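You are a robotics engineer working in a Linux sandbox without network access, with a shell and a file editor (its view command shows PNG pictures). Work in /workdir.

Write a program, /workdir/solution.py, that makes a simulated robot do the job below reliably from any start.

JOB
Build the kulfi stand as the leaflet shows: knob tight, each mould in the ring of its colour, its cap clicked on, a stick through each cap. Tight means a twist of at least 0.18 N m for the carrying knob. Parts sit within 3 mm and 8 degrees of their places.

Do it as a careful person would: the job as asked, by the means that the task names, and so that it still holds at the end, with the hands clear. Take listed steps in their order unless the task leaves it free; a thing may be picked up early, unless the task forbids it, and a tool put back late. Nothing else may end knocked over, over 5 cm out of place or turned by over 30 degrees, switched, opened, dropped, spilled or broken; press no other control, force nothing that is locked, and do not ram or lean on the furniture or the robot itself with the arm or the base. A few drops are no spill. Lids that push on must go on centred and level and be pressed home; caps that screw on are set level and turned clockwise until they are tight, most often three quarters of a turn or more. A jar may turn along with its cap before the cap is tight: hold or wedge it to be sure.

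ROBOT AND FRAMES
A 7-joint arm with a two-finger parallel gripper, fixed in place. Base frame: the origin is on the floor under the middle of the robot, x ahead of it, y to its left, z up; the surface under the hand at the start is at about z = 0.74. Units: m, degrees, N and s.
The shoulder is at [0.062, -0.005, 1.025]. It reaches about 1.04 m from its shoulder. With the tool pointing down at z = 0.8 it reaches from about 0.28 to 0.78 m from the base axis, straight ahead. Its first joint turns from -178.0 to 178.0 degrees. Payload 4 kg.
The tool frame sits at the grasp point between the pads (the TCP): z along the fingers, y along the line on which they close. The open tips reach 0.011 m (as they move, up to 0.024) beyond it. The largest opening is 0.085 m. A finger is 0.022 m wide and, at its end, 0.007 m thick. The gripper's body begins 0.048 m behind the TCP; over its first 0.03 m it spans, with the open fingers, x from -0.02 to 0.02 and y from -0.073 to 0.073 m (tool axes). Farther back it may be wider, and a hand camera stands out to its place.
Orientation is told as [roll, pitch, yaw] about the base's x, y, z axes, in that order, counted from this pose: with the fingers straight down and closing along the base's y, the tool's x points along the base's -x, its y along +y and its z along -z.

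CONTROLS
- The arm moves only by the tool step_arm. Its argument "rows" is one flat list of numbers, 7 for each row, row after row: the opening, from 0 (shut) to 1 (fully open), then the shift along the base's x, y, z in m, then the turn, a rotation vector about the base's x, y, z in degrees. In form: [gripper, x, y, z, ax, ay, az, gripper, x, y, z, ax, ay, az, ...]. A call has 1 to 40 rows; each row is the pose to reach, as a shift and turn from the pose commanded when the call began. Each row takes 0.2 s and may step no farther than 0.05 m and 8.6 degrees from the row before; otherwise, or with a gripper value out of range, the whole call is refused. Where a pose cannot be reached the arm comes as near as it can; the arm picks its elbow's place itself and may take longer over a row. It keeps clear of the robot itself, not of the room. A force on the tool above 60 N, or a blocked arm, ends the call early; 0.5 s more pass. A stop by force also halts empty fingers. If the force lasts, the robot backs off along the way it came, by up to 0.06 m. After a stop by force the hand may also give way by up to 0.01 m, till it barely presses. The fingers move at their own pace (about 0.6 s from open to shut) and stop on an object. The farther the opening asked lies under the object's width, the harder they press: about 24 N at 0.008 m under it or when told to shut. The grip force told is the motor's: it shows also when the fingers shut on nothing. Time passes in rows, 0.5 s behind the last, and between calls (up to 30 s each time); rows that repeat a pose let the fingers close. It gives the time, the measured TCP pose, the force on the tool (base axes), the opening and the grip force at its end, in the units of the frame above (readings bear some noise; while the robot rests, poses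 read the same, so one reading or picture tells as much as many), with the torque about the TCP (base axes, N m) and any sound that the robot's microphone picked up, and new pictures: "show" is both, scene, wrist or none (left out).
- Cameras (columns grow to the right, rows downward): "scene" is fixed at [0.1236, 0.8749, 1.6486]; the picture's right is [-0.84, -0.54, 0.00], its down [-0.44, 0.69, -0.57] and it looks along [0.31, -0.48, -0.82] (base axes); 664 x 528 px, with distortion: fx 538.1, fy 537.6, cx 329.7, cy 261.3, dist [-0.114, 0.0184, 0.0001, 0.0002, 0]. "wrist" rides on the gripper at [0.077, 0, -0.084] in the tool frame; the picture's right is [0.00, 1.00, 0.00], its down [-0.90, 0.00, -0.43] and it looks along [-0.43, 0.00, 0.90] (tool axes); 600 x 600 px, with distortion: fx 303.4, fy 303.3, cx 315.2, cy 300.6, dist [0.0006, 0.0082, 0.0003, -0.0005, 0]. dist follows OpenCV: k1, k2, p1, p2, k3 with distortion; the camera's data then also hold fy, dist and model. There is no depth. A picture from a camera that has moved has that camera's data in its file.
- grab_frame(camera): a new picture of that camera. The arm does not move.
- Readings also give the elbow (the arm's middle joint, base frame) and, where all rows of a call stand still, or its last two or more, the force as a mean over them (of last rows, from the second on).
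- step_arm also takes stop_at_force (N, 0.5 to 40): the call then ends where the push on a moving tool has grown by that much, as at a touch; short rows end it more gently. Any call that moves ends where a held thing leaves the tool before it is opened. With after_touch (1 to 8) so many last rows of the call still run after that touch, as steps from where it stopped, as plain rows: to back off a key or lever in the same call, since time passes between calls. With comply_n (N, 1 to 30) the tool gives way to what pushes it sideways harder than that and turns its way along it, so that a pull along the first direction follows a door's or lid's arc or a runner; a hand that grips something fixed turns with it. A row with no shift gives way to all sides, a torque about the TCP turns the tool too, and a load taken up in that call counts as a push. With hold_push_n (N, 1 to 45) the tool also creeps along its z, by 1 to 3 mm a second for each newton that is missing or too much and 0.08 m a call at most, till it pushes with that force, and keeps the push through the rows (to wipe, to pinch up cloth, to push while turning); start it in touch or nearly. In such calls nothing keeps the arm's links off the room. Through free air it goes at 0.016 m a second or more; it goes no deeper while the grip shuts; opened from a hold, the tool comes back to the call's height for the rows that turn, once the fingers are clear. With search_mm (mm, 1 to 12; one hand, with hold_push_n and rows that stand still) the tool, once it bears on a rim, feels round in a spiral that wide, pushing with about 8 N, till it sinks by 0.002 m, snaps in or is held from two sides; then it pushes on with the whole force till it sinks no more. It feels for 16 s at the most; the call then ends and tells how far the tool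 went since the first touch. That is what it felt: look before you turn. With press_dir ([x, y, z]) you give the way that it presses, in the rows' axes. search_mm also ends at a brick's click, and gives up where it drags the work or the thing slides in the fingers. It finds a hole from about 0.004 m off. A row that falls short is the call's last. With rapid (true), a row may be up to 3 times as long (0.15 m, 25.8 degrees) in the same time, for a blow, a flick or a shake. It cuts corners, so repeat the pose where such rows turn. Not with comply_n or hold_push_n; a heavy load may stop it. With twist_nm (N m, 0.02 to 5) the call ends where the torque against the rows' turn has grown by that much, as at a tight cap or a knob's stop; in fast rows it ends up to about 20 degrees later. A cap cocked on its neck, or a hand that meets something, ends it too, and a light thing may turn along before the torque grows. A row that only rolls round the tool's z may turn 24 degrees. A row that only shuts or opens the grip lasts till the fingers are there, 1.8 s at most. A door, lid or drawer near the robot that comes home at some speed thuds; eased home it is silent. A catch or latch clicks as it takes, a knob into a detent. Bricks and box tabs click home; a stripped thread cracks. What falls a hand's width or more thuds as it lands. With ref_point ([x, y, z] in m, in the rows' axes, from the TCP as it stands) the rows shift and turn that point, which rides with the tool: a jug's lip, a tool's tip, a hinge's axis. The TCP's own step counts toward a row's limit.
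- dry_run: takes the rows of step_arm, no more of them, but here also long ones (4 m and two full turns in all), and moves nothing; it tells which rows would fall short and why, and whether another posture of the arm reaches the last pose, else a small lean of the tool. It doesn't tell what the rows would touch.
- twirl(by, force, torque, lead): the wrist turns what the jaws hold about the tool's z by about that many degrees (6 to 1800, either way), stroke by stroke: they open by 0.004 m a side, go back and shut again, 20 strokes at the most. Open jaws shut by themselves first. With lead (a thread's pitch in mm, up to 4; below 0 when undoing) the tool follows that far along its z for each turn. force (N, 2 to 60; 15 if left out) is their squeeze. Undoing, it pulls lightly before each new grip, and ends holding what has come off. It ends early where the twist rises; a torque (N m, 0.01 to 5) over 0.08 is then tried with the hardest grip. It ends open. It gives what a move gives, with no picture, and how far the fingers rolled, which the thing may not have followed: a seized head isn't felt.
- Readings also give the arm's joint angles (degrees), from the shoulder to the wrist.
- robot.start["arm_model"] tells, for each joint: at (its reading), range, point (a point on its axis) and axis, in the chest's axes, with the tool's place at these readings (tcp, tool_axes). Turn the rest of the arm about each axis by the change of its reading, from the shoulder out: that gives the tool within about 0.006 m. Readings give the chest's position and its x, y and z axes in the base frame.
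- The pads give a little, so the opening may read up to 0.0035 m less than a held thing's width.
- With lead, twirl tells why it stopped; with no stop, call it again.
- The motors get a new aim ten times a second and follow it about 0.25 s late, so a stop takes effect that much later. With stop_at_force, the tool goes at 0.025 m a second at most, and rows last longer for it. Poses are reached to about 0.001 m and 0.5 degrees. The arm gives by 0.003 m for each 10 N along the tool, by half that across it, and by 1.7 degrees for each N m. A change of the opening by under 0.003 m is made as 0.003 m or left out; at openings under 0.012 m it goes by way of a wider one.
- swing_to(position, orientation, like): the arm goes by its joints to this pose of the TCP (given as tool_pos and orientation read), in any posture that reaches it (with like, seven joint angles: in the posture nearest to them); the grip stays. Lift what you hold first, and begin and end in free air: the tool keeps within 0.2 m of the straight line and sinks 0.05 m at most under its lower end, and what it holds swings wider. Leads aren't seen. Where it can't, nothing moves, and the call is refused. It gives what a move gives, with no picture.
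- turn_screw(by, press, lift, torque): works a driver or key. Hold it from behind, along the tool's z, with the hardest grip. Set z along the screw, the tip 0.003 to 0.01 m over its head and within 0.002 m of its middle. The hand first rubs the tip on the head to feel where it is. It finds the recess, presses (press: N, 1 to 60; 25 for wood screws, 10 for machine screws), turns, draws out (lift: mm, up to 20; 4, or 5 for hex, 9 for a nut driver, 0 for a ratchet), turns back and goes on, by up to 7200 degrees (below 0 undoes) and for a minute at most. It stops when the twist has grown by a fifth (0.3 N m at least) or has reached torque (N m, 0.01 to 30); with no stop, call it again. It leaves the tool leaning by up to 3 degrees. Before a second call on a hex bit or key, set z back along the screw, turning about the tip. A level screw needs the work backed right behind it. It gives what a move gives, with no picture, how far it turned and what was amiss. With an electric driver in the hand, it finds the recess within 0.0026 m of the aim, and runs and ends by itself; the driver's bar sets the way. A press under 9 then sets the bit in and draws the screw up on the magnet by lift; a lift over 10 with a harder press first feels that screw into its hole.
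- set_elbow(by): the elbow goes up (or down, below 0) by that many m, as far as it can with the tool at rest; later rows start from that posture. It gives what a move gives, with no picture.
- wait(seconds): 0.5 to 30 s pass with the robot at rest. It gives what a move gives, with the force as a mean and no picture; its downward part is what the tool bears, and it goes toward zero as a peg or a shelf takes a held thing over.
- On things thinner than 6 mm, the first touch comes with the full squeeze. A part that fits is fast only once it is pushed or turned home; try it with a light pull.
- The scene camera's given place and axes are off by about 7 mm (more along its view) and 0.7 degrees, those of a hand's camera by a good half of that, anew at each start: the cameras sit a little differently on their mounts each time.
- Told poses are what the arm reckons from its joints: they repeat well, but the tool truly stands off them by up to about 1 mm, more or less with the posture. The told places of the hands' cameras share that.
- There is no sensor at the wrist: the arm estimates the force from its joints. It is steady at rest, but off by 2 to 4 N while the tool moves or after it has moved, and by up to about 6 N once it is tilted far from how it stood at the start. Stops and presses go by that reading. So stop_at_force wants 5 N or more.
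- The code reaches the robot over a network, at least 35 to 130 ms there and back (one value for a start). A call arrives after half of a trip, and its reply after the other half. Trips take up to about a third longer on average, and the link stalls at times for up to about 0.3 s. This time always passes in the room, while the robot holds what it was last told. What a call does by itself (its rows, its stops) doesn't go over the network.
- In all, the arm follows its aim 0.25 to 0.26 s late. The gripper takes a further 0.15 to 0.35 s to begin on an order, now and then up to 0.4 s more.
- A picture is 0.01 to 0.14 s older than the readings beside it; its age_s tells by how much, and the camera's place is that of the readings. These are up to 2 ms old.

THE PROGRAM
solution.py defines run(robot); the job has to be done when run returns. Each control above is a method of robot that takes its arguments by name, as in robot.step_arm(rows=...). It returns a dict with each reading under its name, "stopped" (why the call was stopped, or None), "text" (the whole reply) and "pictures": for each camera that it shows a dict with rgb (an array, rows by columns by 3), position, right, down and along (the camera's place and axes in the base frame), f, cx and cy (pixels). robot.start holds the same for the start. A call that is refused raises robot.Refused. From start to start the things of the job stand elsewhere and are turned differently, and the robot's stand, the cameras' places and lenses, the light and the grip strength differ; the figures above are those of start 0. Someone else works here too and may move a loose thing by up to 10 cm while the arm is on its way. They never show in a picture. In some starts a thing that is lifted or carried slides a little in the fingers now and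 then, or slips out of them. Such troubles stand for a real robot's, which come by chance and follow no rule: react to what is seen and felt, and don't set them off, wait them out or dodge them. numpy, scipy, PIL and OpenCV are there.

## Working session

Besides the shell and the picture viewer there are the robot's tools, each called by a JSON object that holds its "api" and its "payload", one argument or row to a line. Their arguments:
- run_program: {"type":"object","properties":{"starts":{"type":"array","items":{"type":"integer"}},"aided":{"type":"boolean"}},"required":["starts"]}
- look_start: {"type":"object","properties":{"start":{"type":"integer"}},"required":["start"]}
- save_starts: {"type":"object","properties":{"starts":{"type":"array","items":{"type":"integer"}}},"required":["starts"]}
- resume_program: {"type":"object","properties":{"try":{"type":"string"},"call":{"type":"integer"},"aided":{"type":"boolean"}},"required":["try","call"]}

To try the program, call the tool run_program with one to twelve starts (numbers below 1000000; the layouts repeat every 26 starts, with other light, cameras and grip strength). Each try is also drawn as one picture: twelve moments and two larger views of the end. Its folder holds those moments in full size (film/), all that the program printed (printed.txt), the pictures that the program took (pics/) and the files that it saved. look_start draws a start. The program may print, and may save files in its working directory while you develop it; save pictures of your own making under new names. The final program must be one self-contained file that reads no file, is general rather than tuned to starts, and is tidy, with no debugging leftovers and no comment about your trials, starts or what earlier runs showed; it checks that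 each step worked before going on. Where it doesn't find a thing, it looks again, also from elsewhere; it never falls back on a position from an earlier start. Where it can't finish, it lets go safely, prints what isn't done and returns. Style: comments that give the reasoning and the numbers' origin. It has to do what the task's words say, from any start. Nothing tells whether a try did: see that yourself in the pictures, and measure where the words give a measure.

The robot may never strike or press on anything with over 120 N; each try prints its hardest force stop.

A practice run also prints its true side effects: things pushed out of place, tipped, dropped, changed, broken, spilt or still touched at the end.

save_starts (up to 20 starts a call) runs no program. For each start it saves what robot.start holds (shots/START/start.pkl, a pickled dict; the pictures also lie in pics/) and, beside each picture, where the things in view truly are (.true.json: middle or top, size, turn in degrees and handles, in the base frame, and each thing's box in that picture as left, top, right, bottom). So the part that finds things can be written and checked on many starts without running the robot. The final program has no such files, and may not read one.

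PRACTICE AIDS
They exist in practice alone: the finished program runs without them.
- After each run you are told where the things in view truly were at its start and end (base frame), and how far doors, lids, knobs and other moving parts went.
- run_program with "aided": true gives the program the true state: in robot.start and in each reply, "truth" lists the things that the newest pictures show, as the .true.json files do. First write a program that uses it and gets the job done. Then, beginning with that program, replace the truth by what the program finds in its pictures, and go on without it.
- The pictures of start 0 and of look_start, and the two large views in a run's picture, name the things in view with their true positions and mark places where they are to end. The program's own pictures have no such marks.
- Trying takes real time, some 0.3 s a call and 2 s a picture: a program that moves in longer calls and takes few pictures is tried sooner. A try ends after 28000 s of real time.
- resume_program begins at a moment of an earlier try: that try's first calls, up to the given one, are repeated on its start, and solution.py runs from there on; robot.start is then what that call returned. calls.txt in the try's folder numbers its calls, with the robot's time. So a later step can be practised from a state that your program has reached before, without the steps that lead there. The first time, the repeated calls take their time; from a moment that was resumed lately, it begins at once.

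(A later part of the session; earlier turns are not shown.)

```bash
cd /workdir && ls -la . src && wc -l src/*.py
```

```text
.:
total 152
drwxr-xr-x  8 agent agent  4096 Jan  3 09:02 .
drwxr-xr-x 22 root  root   4096 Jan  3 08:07 ..
-rw-r--r--  1 agent agent  2808 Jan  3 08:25 base0.py
-rw-r--r--  1 agent agent  3693 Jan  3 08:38 collect.py
-rw-r--r--  1 agent agent   676 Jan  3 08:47 dev.py
-rw-r--r--  1 agent agent  1219 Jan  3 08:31 mock.py
-rw-r--r--  1 agent agent   761 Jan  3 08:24 mont.py
drwxr-xr-x  2 agent agent  4096 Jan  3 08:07 pics
drwxr-xr-x 22 agent agent  4096 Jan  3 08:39 runs
drwxr-xr-x 28 agent agent  4096 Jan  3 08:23 shots
-rw-r--r--  1 agent agent 16555 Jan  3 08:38 solution.py
drwxr-xr-x  2 agent agent  4096 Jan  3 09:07 src
drwxr-xr-x  3 agent agent  4096 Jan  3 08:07 start0
-rw-r--r--  1 agent agent   739 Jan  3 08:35 t1.py
-rw-r--r--  1 agent agent  1414 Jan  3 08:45 t10.py
-rw-r--r--  1 agent agent  1508 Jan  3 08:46 t11.py
-rw-r--r--  1 agent agent  1709 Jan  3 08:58 t12.py
-rw-r--r--  1 agent agent   704 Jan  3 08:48 t13.py
-rw-r--r--  1 agent agent  1032 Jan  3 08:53 t14.py
-rw-r--r--  1 agent agent   640 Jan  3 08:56 t15.py
-rw-r--r--  1 agent agent  1629 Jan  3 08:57 t16.py
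-rw-r--r--  1 agent agent   939 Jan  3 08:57 t17.py
-rw-r--r--  1 agent agent   500 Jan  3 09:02 t18.py
-rw-r--r--  1 agent agent   379 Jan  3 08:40 t1b.py
-rw-r--r--  1 agent agent  1589 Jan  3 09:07 t2.py
-rw-r--r--  1 agent agent  1152 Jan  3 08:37 t3.py
-rw-r--r--  1 agent agent  3350 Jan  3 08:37 t4.py
-rw-r--r--  1 agent agent   617 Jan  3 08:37 t5.py
-rw-r--r--  1 agent agent   606 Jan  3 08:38 t6.py
-rw-r--r--  1 agent agent   381 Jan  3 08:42 t7.py
-rw-r--r--  1 agent agent  1612 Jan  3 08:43 t8.py
-rw-r--r--  1 agent agent  1989 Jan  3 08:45 t9.py
drwxr-xr-x  2 agent agent  4096 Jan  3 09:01 v

src:
total 96
drwxr-xr-x 2 agent agent  4096 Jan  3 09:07 .
drwxr-xr-x 8 agent agent  4096 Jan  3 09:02 ..
-rw-r--r-- 1 agent agent  3271 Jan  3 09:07 10_base.py
-rw-r--r-- 1 agent agent  6370 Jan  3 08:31 20_arm.py
-rw-r--r-- 1 agent agent  3770 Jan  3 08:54 30_view.py
-rw-r--r-- 1 agent agent  7020 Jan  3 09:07 40_shape.py
-rw-r--r-- 1 agent agent  3217 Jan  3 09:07 42_parts.py
-rw-r--r-- 1 agent agent  3796 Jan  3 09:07 44_hand.py
-rw-r--r-- 1 agent agent  4848 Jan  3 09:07 46_maps.py
-rw-r--r-- 1 agent agent  5189 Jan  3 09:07 50_fit.py
-rw-r--r-- 1 agent agent 11230 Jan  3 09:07 55_search.py
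-rw-r--r-- 1 agent agent  3262 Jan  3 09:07 58_calib.py
-rw-r--r-- 1 agent agent  4887 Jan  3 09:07 60_ground.py
-rw-r--r-- 1 agent agent  4056 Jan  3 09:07 65_scene.py
-rw-r--r-- 1 agent agent 10632 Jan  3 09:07 70_plan.py
  122 src/10_base.py
  140 src/20_arm.py
   87 src/30_view.py
  126 src/40_shape.py
   62 src/42_parts.py
   71 src/44_hand.py
  115 src/46_maps.py
   97 src/50_fit.py
  209 src/55_search.py
   58 src/58_calib.py
   96 src/60_ground.py
   78 src/65_scene.py
  174 src/70_plan.py
 1435 total
```

```bash
cd /workdir && cat src/10_base.py src/20_arm.py src/30_view.py
```

```text
import collections
import copy
import functools
import heapq
import itertools
import re

import cv2
import numpy as np
from scipy import ndimage
from scipy.optimize import least_squares
from scipy.spatial import cKDTree
from scipy.spatial.transform import Rotation

MM = 0.001
X, Y, Z = np.eye(3)
TABLE_Z = 0.74  # told with the job; the parts' true heights are measured
BOARD_Z = TABLE_Z + 10 * MM  # the wooden boards that the parts are laid out on


class Setback(Exception):
    """A step did not work; the caller looks again and makes a new plan."""


# ---------------------------------------------------------------- geometry
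# A pose is a 4x4 matrix. Angles are in degrees.

def unit(v):
    v = np.asarray(v, float)
    return v / np.maximum(np.linalg.norm(v, axis=-1, keepdims=True), 1e-12)


def norm(v):
    return np.linalg.norm(v, axis=-1)


def wrap(angle, period=360.0):
    return (angle + period / 2) % period - period / 2


def heading(v):
    return np.degrees(np.arctan2(v[1], v[0]))


def towards(angle):
    return np.array([np.cos(np.radians(angle)), np.sin(np.radians(angle)), 0.0])


def angle_between(a, b):
    return np.degrees(np.arccos(np.clip(unit(a) @ unit(b), -1, 1)))


def cross(a, b):
    return np.array([a[1] * b[2] - a[2] * b[1], a[2] * b[0] - a[0] * b[2], a[0] * b[1] - a[1] * b[0]])


def signed_angle(a, b, axis):
    return np.degrees(np.arctan2(cross(a, b) @ axis, a @ b))


def turn(axis, angle):
    return cv2.Rodrigues(np.radians(angle) * np.asarray(axis, float))[0]


def rotvec(matrix):
    return Rotation.from_matrix(matrix[:3, :3]).as_rotvec(degrees=True)


def pose(position=(0, 0, 0), axes=None):
    result = np.eye(4)
    result[:3, 3] = position
    if axes is not None:
        result[:3, :3] = axes
    return result


def inverse(frame):
    return pose(-frame[:3, :3].T @ frame[:3, 3], frame[:3, :3].T)


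def apply(frame, points):
    return np.asarray(points, float) @ frame[:3, :3].T + frame[:3, 3]


def shifted(frame, shift):
    return pose(frame[:3, 3] + shift, frame[:3, :3])


def turned_about(frame, point, rotation):
    return pose(point + rotation @ (frame[:3, 3] - point), rotation @ frame[:3, :3])


def shortest_turn(a, b):
    """The smallest rotation that takes direction a to direction b."""
    axis = cross(a, b)
    if norm(axis) < 1e-9:
        axis = cross(a, X if abs(a[0]) < 0.9 else Y)
    return turn(unit(axis), angle_between(a, b))


def blend(a, b, share):
    between = rotvec(b[:3, :3] @ a[:3, :3].T)
    return pose(a[:3, 3] + share * (b[:3, 3] - a[:3, 3]), turn(between, share) @ a[:3, :3])


def gap(a, b):
    """Distance and angle between two poses."""
    cosine = (np.trace(a[:3, :3].T @ b[:3, :3]) - 1) / 2
    return norm(a[:3, 3] - b[:3, 3]), np.degrees(np.arccos(np.clip(cosine, -1, 1)))


def tool_axes(camera_side, lean=0.0):
    """Fingers down, closing on a level line, with the camera towards the heading camera_side.

    A positive lean swings the fingertips towards that side, which brings the camera on top.
    """
    return turn(Z, camera_side) @ turn(Y, -lean) @ np.diag([1.0, -1.0, -1.0])


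def small_pose(values):
    """A pose from a shift in mm and a rotation vector in degrees."""
    return pose(np.asarray(values[:3]) * MM, turn(values[3:], 1))
# ---------------------------------------------------------------- the arm

class Kinematics:
    """The arm with its elbow straight up (third joint at zero), which is the posture it is kept in."""

    # Well inside the joints' ranges: beyond 130 degrees at the last joint the arm swings its elbow
    # out, and near zero at the fourth and sixth it is stretched or its wrist flips.
    LOW = np.array([-170, -20, -1, 17, -125, 14, -140])
    HIGH = np.array([170, 115, 1, 138, 125, 112, 140])

    def __init__(self, start):
        model = start["arm_model"]
        points = np.array(model["point"])
        self.shoulder = np.array(start["chest position"]) + [*points[0, :2], points[1, 2]]
        self.upper = norm(points[3] - points[1])
        self.fore = norm(points[5] - points[3])
        self.hand = norm(points[5] - model["tcp"])

    def azimuth(self, point):
        return heading(np.asarray(point)[:2] - self.shoulder[:2])

    def radius(self, point):
        return norm(np.asarray(point)[:2] - self.shoulder[:2])

    def joints(self, tool):
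        """Joint angles for a tool pose; an arm that is too short comes out stretched."""
        along = tool[:3, 2]
        wrist = tool[:3, 3] - self.hand * along - self.shoulder
        cosine = (wrist @ wrist - self.upper ** 2 - self.fore ** 2) / (2 * self.upper * self.fore)
        elbow = np.arccos(np.clip(cosine, -1, 1))
        lift = (np.arctan2(np.hypot(wrist[0], wrist[1]), wrist[2])
                - np.arctan2(self.fore * np.sin(elbow), self.upper + self.fore * np.cos(elbow)))
        swing = heading(wrist)
        forearm = np.sin(lift + elbow) * towards(swing) + np.cos(lift + elbow) * Z
        hinge = unit(cross(forearm, along))
        return np.array([swing, np.degrees(lift), 0.0, np.degrees(elbow),
                         signed_angle(towards(swing + 90), hinge, -forearm), angle_between(forearm, along),
                         signed_angle(hinge, -tool[:3, 1], -along)])

    def margin(self, tool):
        """Degrees left to the nearest joint limit; below zero the pose is not to be used."""
        q = self.joints(tool)
        return np.delete(np.minimum(q - self.LOW, self.HIGH - q), 2).min()

    def polar(self, tool):
        """A pose as azimuth, radius, height, lean (a level rotation vector) and spin about the fingers."""
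        azimuth = self.azimuth(tool[:3, 3])
        axes = turn(Z, -azimuth) @ tool[:3, :3]
        lean = shortest_turn(-Z, axes[:, 2])
        last_joint = self.joints(tool)[6]
        spin = last_joint + wrap(heading(lean.T @ axes[:, 0]) - last_joint)
        return np.array([azimuth, self.radius(tool[:3, 3]), tool[2, 3], *rotvec(lean), spin])

    def from_polar(self, values):
        azimuth, radius, height, *lean, spin = values
        return pose([*(self.shoulder + radius * towards(azimuth))[:2], height],
                    turn(Z, azimuth) @ turn(lean, 1) @ tool_axes(spin))

    def drawn_in(self, tool):
        """The pose, moved level towards the shoulder as far as it takes to be in reach."""
        inwards = -towards(self.azimuth(tool[:3, 3] - self.hand * tool[:3, 2]))
        for _ in range(150):
            if self.joints(tool)[3] >= self.LOW[3]:
                break
            tool = shifted(tool, 3 * MM * inwards)
        return tool

    def arc(self, start, end):
        """Poses from start to end, round the shoulder, spinning the way that does not wind the wrist up."""
        a, b = self.polar(start), self.polar(end)
        count = int(np.ceil(max(gap(start, end)[0] / 0.025, np.abs(b - a).max() / 6.0, 1)))
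        return [self.drawn_in(self.from_polar(a + (b - a) * i / count)) for i in range(1, count)] + [end]


class Arm:
    """Moves the tool through poses and keeps track of what was last commanded."""

    FULL_OPENING = 0.085

    def __init__(self, robot):
        self.robot = robot
        self.kin = Kinematics(robot.start)
        self.reply = robot.start
        self.aim = self.tool
        self.opening = self.FULL_OPENING

    @property
    def tool(self):
        axes = Rotation.from_euler("xyz", self.reply["orientation"], degrees=True).as_matrix()
        return pose(self.reply["tool_pos"], axes @ np.diag([-1.0, 1.0, -1.0]))

    @property
    def width(self):
        return self.reply["width"]

    @property
    def force(self):
        return np.array(self.reply["force"])

    def call(self, control, **arguments):
        """Runs a control that leaves the tool at a pose of its own choosing."""
        self.reply = getattr(self.robot, control)(**arguments)
        self.aim = self.tool
        return self.reply

    def follow(self, poses, **options):
        """One row for each pose. Returns whether all of them were run."""
        for first in range(0, len(poses), 40):
            chunk, origin = poses[first:first + 40], self.aim
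            rows = [[min(self.opening / self.FULL_OPENING, 1.0), *(p[:3, 3] - origin[:3, 3]),
                     *rotvec(p[:3, :3] @ origin[:3, :3].T)] for p in chunk]
            self.call("step_arm", rows=np.ravel(rows).tolist(), **options)
            if self.reply["stopped"] or "out of reach" in self.reply["text"]:
                return False
            if "hold_push_n" not in options:
                self.aim = chunk[-1]
        return True

    def through(self, waypoints, step=0.03, **options):
        """Straight lines through the waypoints, at most step and 7 degrees a row (0.2 s)."""
        poses, last = [], self.aim
        for waypoint in waypoints:
            distance, angle = gap(last, waypoint)
            count = max(1, int(np.ceil(max(distance / step, angle / 7.0))))
            poses += [blend(last, waypoint, (i + 1) / count) for i in range(count)]
            last = waypoint
        return self.follow(poses, **options)

    def line(self, target, step=0.03, **options):
        return self.through([target], step, **options)

    def grip(self, opening):
        self.opening = max(opening, 0.0)
        self.follow([self.aim] * 2)

    def swing(self, target):
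        """Goes to a pose by the joints, ending with the elbow up."""
        axes = target[:3, :3] @ np.diag([-1.0, 1.0, -1.0])
        self.call("swing_to", position=target[:3, 3].tolist(), like=self.kin.joints(target).tolist(),
                  orientation=Rotation.from_matrix(axes).as_euler("xyz", degrees=True).tolist())
# ---------------------------------------------------------------- pictures

class Mount:
    """Where the wrist camera sits on the tool: as told, and the correction that calibration finds."""

    def __init__(self):
        self.samples = []
        self.told = np.eye(4)
        self.correction = np.eye(4)
        self.grey = None  # the table's colour as this camera shows it

    def note(self, tool, camera):
        # The tool's angles are told to 0.1 degrees only, so the told mount is averaged.
        self.samples.append(inverse(tool) @ camera)
        mean = np.mean(self.samples, axis=0)
        self.told = pose(mean[:3, 3], Rotation.from_matrix(mean[:3, :3]).as_matrix())

    @property
    def true(self):
        return self.told @ self.correction


class View:
    """One picture with the place of its camera."""

    def __init__(self, picture, mount=None, width=None):
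        self.rgb = np.ascontiguousarray(picture["rgb"])
        axes = np.array([picture["right"], picture["down"], picture["along"]]).T
        self.told = pose(picture["position"], Rotation.from_matrix(axes).as_matrix())
        self.focal = np.array([picture["f"], picture.get("fy", picture["f"])])
        self.centre = np.array([picture["cx"], picture["cy"]])
        self.dist = np.array(picture.get("dist", np.zeros(5)), float)
        self.mount, self.width = mount, width
        self.maps = {}
        self.range = self.focal[0] * 1.9 * MM  # farther off, a pixel is too coarse for the small parts

    @property
    def camera(self):
        return self.told if self.mount is None else self.told @ self.mount.correction

    @property
    def eye(self):
        return self.camera[:3, 3]

    @property
    def tool(self):
        return self.told @ inverse(self.mount.told)

    def pixels(self, local):
        """Pixels of points in the camera's frame; NaN behind it and where the lens model folds over."""
        depth = np.where(local[..., 2] > 5 * MM, local[..., 2], np.nan)
        x, y = local[..., 0] / depth, local[..., 1] / depth
        r2 = x * x + y * y
        k1, k2, p1, p2, k3 = self.dist.tolist()
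        radial = np.where(r2 < 2.5, 1 + r2 * (k1 + r2 * (k2 + r2 * k3)), np.nan)
        return np.stack([x * radial + 2 * p1 * x * y + p2 * (r2 + 2 * x * x),
                         y * radial + 2 * p2 * x * y + p1 * (r2 + 2 * y * y)], -1) * self.focal + self.centre

    def project(self, points):
        return self.pixels(apply(inverse(self.camera), points))

    def local_rays(self, pixels):
        matrix = np.array([[self.focal[0], 0, self.centre[0]], [0, self.focal[1], self.centre[1]], [0, 0, 1]])
        flat = cv2.undistortPoints(np.asarray(pixels, float).reshape(-1, 1, 2), matrix, self.dist)[:, 0]
        return unit(np.c_[flat, np.ones(len(flat))])

    def rays(self, pixels):
        return self.local_rays(pixels) @ self.camera[:3, :3].T


def sample(image, pixels, outside=0.0):
    """The image's values at an array of pixels of any shape, between the pixels' centres."""
    flat = np.nan_to_num(pixels.reshape(-1, 2), nan=-9.0).astype(np.float32)
    count = len(flat)
    flat = np.vstack([flat, np.zeros((512 - count % 512, 2), np.float32)])  # remap wants a short-sided grid
    values = cv2.remap(image, flat.reshape(-1, 512, 2), None, cv2.INTER_LINEAR, borderValue=[outside] * 4)
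    return values.reshape(len(flat), *image.shape[2:])[:count].reshape(pixels.shape[:-1] + image.shape[2:])


def cells(image, pixels):
    """Rows and columns of the nearest pixels; the border's where they lie outside."""
    nearest = np.clip(np.nan_to_num(pixels) + 0.5, 0, np.float32(image.shape[1::-1]) - 1).astype(np.int32)
    return nearest[..., 1], nearest[..., 0]


def pick(image, pixels):
    return image[cells(image, pixels)]
```

```bash
cd /workdir && cat src/40_shape.py src/42_parts.py src/44_hand.py
```

```text
# ---------------------------------------------------------------- shapes

def loop(size, height, square, at=(0, 0)):
    """Points round a circle or a square, with the outward direction at each."""
    if square:
        out = np.repeat([X, Y, -X, -Y], 7, axis=0)
        points = size * (out + np.cross(Z, out) * np.tile(np.linspace(-0.75, 0.75, 7), 4)[:, None])
    else:
        count = int(np.clip(size / (0.5 * MM), 20, 100))
        out = np.array([towards(angle) for angle in np.linspace(0, 360, count, endpoint=False)])
        points = size * out
    return points + [*at, height], out


class Solid:
    """A convex piece round the z axis, round or square. Its profile is (half width, height) in mm, upwards."""

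    def __init__(self, *profile, square=False):
        self.profile = np.array(profile) * MM
        self.square = square
        steps = unit(np.diff(self.profile, axis=0))
        self.slopes = np.vstack([[0, -1], np.c_[steps[:, 1], -steps[:, 0]], [0, 1]])  # the faces' normals
        sides = [towards(angle) for angle in np.arange(0, 360, 90 if square else 15)]
        planes = [[*(slope[0] * side + slope[1] * Z), slope @ corner]
                  for slope, corner in zip(self.slopes[1:-1], self.profile) for side in sides]
        self.planes = np.array(planes + [[0, 0, -1, -self.profile[0, 1]], [0, 0, 1, self.profile[-1, 1]]])

    def creases(self):
        """Rows of point, tangent and the normals of the two faces that meet there."""
        rows = []
        for (size, height), below, above in zip(self.profile, self.slopes, self.slopes[1:]):
            points, out = loop(size, height, self.square)
            rows += zip(points, np.cross(Z, out), below[0] * out + below[1] * Z, above[0] * out + above[1] * Z)
        if self.square:
            size, (low, high) = self.profile[:, 0].max(), self.profile[[0, -1], 1]
            for a, b in ((X, Y), (Y, -X), (-X, -Y), (-Y, X)):
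                rows += [(size * (a + b) + z * Z, Z, a, b) for z in np.arange(low + 2 * MM, high - MM, 2 * MM)]
        return rows

    def flanks(self, eye):
        """Where the sight from eye grazes the round sides: arrays of point, tangent and normal."""
        found = []
        for low, high, slope in zip(self.profile, self.profile[1:], self.slopes[1:]):
            count = min(int(norm(high - low) / (2 * MM)), 25)
            cosine = (slope @ low - slope[1] * eye[2]) / (slope[0] * np.hypot(eye[0], eye[1]) + 1e-12)
            if self.square or count == 0 or abs(cosine) >= 1:
                continue
            line = low + (high - low) * (np.arange(count)[:, None] + 0.5) / count
            for side in (-1, 1):
                plane = np.array([towards(heading(eye) + side * np.degrees(np.arccos(cosine))), Z])
                rows = np.empty((count, 3, 3))
                rows[:, 0], rows[:, 1], rows[:, 2] = line @ plane, unit(high - low) @ plane, slope @ plane
                found.append(rows)
        return found

    def crossing(self, eye, points, grow=0.0):
        """Where each ray from eye (0) through a point (1) enters the piece; infinity where it misses."""
        speed = (points - eye) @ self.planes[:, :3].T
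        times = (self.planes[:, 3] + grow - self.planes[:, :3] @ eye) / np.where(speed == 0, 1e-12, speed)
        enter = np.where(speed < 0, times, 0).max(1)
        return np.where(enter < np.where(speed >= 0, times, np.inf).min(1), enter, np.inf)

    def distance(self, points):
        """From the surface, below zero inside. Off a corner it is too small, which is the safe side."""
        wide = np.abs(points[..., :2]).max(-1) if self.square else np.hypot(points[..., 0], points[..., 1])
        corners = np.vstack([self.profile[:1], self.profile])
        return (np.stack([wide, points[..., 2]], -1) @ self.slopes.T - (self.slopes * corners).sum(1)).max(-1)

    def surface(self):
        spacing = 4 * MM
        outline = np.vstack([[0, self.profile[0, 1]], self.profile, [0, self.profile[-1, 1]]])
        points = []
        for a, b in zip(outline, outline[1:]):
            for size, height in np.linspace(a, b, int(norm(b - a) / spacing) + 1, endpoint=False):
                angles = np.linspace(0, 2 * np.pi, 8 * int(0.8 * size / spacing + 1), endpoint=False)
                out = np.c_[np.cos(angles), np.sin(angles)]
                if self.square:
                    out /= np.abs(out).max(1, keepdims=True)
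                points.append(np.c_[size * out, np.full(len(out), height)])
        return np.vstack(points)


def mark(size, height, facing=1, square=False, at=(0, 0)):
    """A hole's lip or a printed line on a face that looks up (1) or down (-1), in mm, as rows like creases."""
    points, out = loop(size * MM, height * MM, square, np.array(at) * MM)
    return [(point, cross(Z, way), facing * Z, facing * Z) for point, way in zip(points, out)]


class Shape:
    """A part's form. Its origin is the middle of its underside, and z is up in the finished stand."""

    def __init__(self, solids, marks=()):
        self.solids = solids
        self.creases = np.array([row for solid in solids for row in solid.creases()] + sum(marks, []))
        bend = (self.creases[:, 2] * self.creases[:, 3]).sum(1)
        self.plain = (bend < 0.5) | (bend > 1 - 1e-9)  # sharp corners and marks show without being outline
        centred = np.abs((self.creases[:, 0] * self.creases[:, 1]).sum(1)) < 1e-9
        self.round = ndimage.binary_opening(centred, np.ones(5))  # those that look the same at any spin
        self.keyed = not self.round.all()
        self.height = max(solid.profile[-1, 1] for solid in solids)
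        self.radius = max(solid.profile[:, 0].max() for solid in solids)
        self.middle = self.height / 2 * Z
        self.bound = np.hypot(self.radius, self.height / 2)
        self.surface = np.vstack([solid.surface for solid in solids])

    def distance(self, points):
        return np.min([solid.distance(points) for solid in self.solids], axis=0)

    def crossing(self, eye, points, grow=0.0):
        return np.min([solid.crossing(eye, points, grow) for solid in self.solids], axis=0)

    def edges(self, eye, round_only=False):
        """The edges seen from eye: points, and directions across them (outwards at an outline)."""
        point, tangent, first, second = self.creases.transpose(1, 0, 2)
        front = ((eye - point) * first).sum(1) > 0, ((eye - point) * second).sum(1) > 0
        shown = (front[0] != front[1]) | (front[0] & self.plain)
        if round_only:
            shown &= self.round
        rows = np.concatenate([np.stack([point, tangent, first + second], 1)[shown]]
                              + [flank for solid in self.solids for flank in solid.flanks(eye)])
        rows = rows[self.crossing(eye, rows[:, 0], -0.4 * MM) > 1]
        points = rows[:, 0]
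        across = unit(np.cross(rows[:, 1], points - eye))
        across *= np.where((across * rows[:, 2]).sum(1) < 0, -1, 1)[:, None]
        return points, across
# The parts' sizes in mm were measured by fitting these models to close pictures from several sides.
RING_OFFSET = 36.0  # the rings' middles lie this far along both sides of the square post
RING_PLACES = [(RING_OFFSET * x, RING_OFFSET * y) for x, y in ((1, 1), (1, -1), (-1, -1), (-1, 1))]
STAND = Shape([Solid((79, 0), (79.8, 1), (79.8, 7), (79, 8)), Solid((8.95, 8), (8.95, 58), square=True),
               Solid((6, 58), (6, 75), square=True), Solid((4.95, 75), (4.95, 118.5)), Solid((4, 118.5), (4, 132.5))])
DISH = Shape([Solid((73.1, 0), (73.1, 5)), Solid((13.7, 3), (13.7, 18), square=True)],
             [mark(9.65, 18, square=True)] + [mark(14.1, 5, at=at) for at in RING_PLACES])
PLATE = Shape([Solid((79.8, 0), (79.8, 5)), Solid((12.8, 5), (12.8, 18.8))],
              [mark(6.5, 18.8, square=True)] + [mark(size, 5, at=at) for at in RING_PLACES for size in (22.5, 26.85)])
SPACER = Shape([Solid((8.2, 0), (8.8, 0.6), (8.8, 42.4), (8.2, 43))], [mark(5.7, 43), mark(5.7, 0, -1)])
KNOB = Shape([Solid((9.5, 0), (9.5, 13)), Solid((9.5, 13), (16.3, 17), (16.3, 29), (14.05, 32))],
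             [mark(4.6, 0, -1), mark(14.05, 32)])
MOULD = Shape([Solid((10.8, 0), (20.5, 44), (20.5, 71), (19.7, 72))], [mark(17.8, 72)])
CAP = Shape([Solid((23.3, 0), (23.8, 1), (23.8, 11), (22.8, 12)), Solid((7.1, 12), (7.1, 19.2))], [mark(3.15, 19), mark(3.15, 0, -1), mark(21, 0, -1)])
STICK = Shape([Solid((2, 0), (2.7, 1), (2.7, 124), (2, 125))])
HOLDER = Shape([Solid((8.7, 0), (8.7, 26.5))])  # the wooden socket that a stick waits in
COLOURS = ("blue", "green", "yellow", "red")  # the plate's rings, in the order of RING_PLACES


class Part:
    """A thing of the job. Seen from any side, each of its paints lies within paint_gap of its middle."""

    def __init__(self, name, shape, paints=("edge",), paint_gap=11 * MM):
        self.name, self.shape, self.paints, self.paint_gap = name, shape, paints, paint_gap
        self.pose = None

    @property
    def middle(self):
        return apply(self.pose, self.shape.middle)

    @property
    def tilt(self):
        return angle_between(self.pose[:3, 2], Z)

    @property
    def plain(self):
        """Whether it is of one colour all over."""
        return len(self.paints) == 1 and self.paints[0] != "edge"

    def at(self, frame):
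        other = copy.copy(self)
        other.pose = frame
        return other


def stands_in_holder(part):
    return part.shape is STICK and part.tilt < 10 and part.pose[2, 3] < BOARD_Z + 15 * MM


def holder_of(stick):
    return Part("holder", HOLDER).at(pose([*apply(stick.pose, 13 * MM * Z)[:2], BOARD_Z]))


def parts_of_the_job():
    """By name, in the leaflet's order."""
    parts = [Part("stand", STAND), Part("drip dish", DISH, ("slate",), 13 * MM),
             Part("holder plate", PLATE, COLOURS, 36 * MM), Part("spacer tube", SPACER),
             Part("knob", KNOB, ("black",), 1 * MM)]
    parts += [Part(f"{colour} mould", MOULD, (colour,), 1 * MM) for colour in COLOURS]
    parts += [Part(f"{colour} cap", CAP, (colour,), 1 * MM) for colour in COLOURS]
    parts += [Part(f"stick {number}", STICK, ("edge", "wood"), 4 * MM) for number in range(1, 5)]
    return {part.name: part for part in parts}
# ---------------------------------------------------------------- the hand

FAR = 20 * MM  # room that is ample


def link_end(width):
    """A finger swings on a 57.5 mm link; this is the link's run along the tool's y and z."""
    out = width / 2 - 5.65 * MM
    return np.array([out, np.sqrt((57.5 * MM) ** 2 - out ** 2)])


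def fingertip(width):
    """How far the tips reach beyond the TCP: 11 mm when open, 24 mm when nearly shut."""
    return link_end(width)[1] - 33 * MM


class Hand:
    """The gripper at one opening, with camera and wrist, as boxes with rounded edges in the tool's frame."""

    def __init__(self, width):
        self.boxes = []
        half, tip = width / 2 / MM, fingertip(width) / MM
        pivot = np.array([13.2, -77.5])
        knuckle = pivot + link_end(width) / MM
        swing = heading(link_end(width)) - heading(link_end(0.0853))
        crank = [30.6, -83.5] + 31.7 * towards(swing - 6.8)[:2]
        for a, b, half_x, half_y in (((half + 3.6, tip - 37.5), (half + 3.6, tip), 11, 3.6),  # pad
                                     ((half + 9, tip - 38), (half + 5.5, tip - 5), 8, 4.5),  # its back
                                     ((half + 9, tip - 36), (half + 30, tip - 52), 13.5, 8),  # finger joint
                                     (pivot, knuckle + 6 * unit(knuckle - pivot), 19.5, 6.5),  # inner link
                                     (crank + [0, -6], (half + 25.5, tip - 51), 13.5, 7)):  # outer link
            for side in (1, -1):
                self.add_bar([0, side * a[0], a[1]], [0, side * b[0], b[1]], half_x, half_y, rounding=3)
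        self.fingers = len(self.boxes)
        self.add_bar([0, 0, -48], [0, 0, -70], 16, 22, rounding=3)  # palm
        self.add_bar([0, 0, -66], [0, 0, -90], 31, 40, rounding=5)  # its shoulders
        self.add_bar([0, 0, -66], [0, 0, -180], 38, 43, rounding=25)  # gripper's body
        self.add_bar([0, 0, -120], [0, 0, -360], 47, 47, rounding=45)  # wrist
        self.add_bar([77, 0, -83], [91, 0, -112], 18, 18, rounding=4)  # camera, with room for its mount's error
        self.add_bar([30, 0, -122], [85, 0, -100], 9, 12)  # its bracket
        self.add_bar([30, 0, -157], [82, 0, -157], 24, 50, rounding=12)  # housing above the camera
        self.add_bar([-30, 0, -127], [-63, 0, -127], 22, 20)  # plug opposite
        signs = np.array(list(itertools.product((-1, 1), repeat=3)))
        self.corners = np.array([apply(frame, signs * (half - 0.3 * rounding)) for frame, half, rounding in self.boxes])

    def add_bar(self, a, b, half_x, half_y, rounding=0):
        a, b = np.array(a) * MM, np.array(b) * MM
        along = unit(b - a)
        x = X if a[0] == b[0] else cross(Y, along)
        frame = pose((a + b) / 2, np.array([x, cross(along, x), along]).T)
        self.boxes.append((frame, np.array([half_x * MM, half_y * MM, norm(b - a) / 2]), rounding * MM))

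    def distances(self, points):
        """For each box, its distance from the nearest of the points: below zero if one is inside, FAR at most."""
        result = np.full(len(self.boxes), FAR)
        points = points[within(points, self.corners.reshape(-1, 3), FAR)]
        for index, (frame, half, rounding) in enumerate(self.boxes if len(points) else ()):
            near = points[within(points, self.corners[index], FAR + 0.3 * rounding)]
            if len(near):
                over = np.abs((near - frame[:3, 3]) @ frame[:3, :3]) - (half - rounding)
                result[index] = (norm(np.maximum(over, 0)) + np.minimum(over.max(1), 0)).min() - rounding
        return np.minimum(result, FAR)


def within(points, corners, margin):
    return ((points > corners.min(0) - margin) & (points < corners.max(0) + margin)).all(1)


@functools.lru_cache(64)
def hand_at(width):
    return Hand(width)
```

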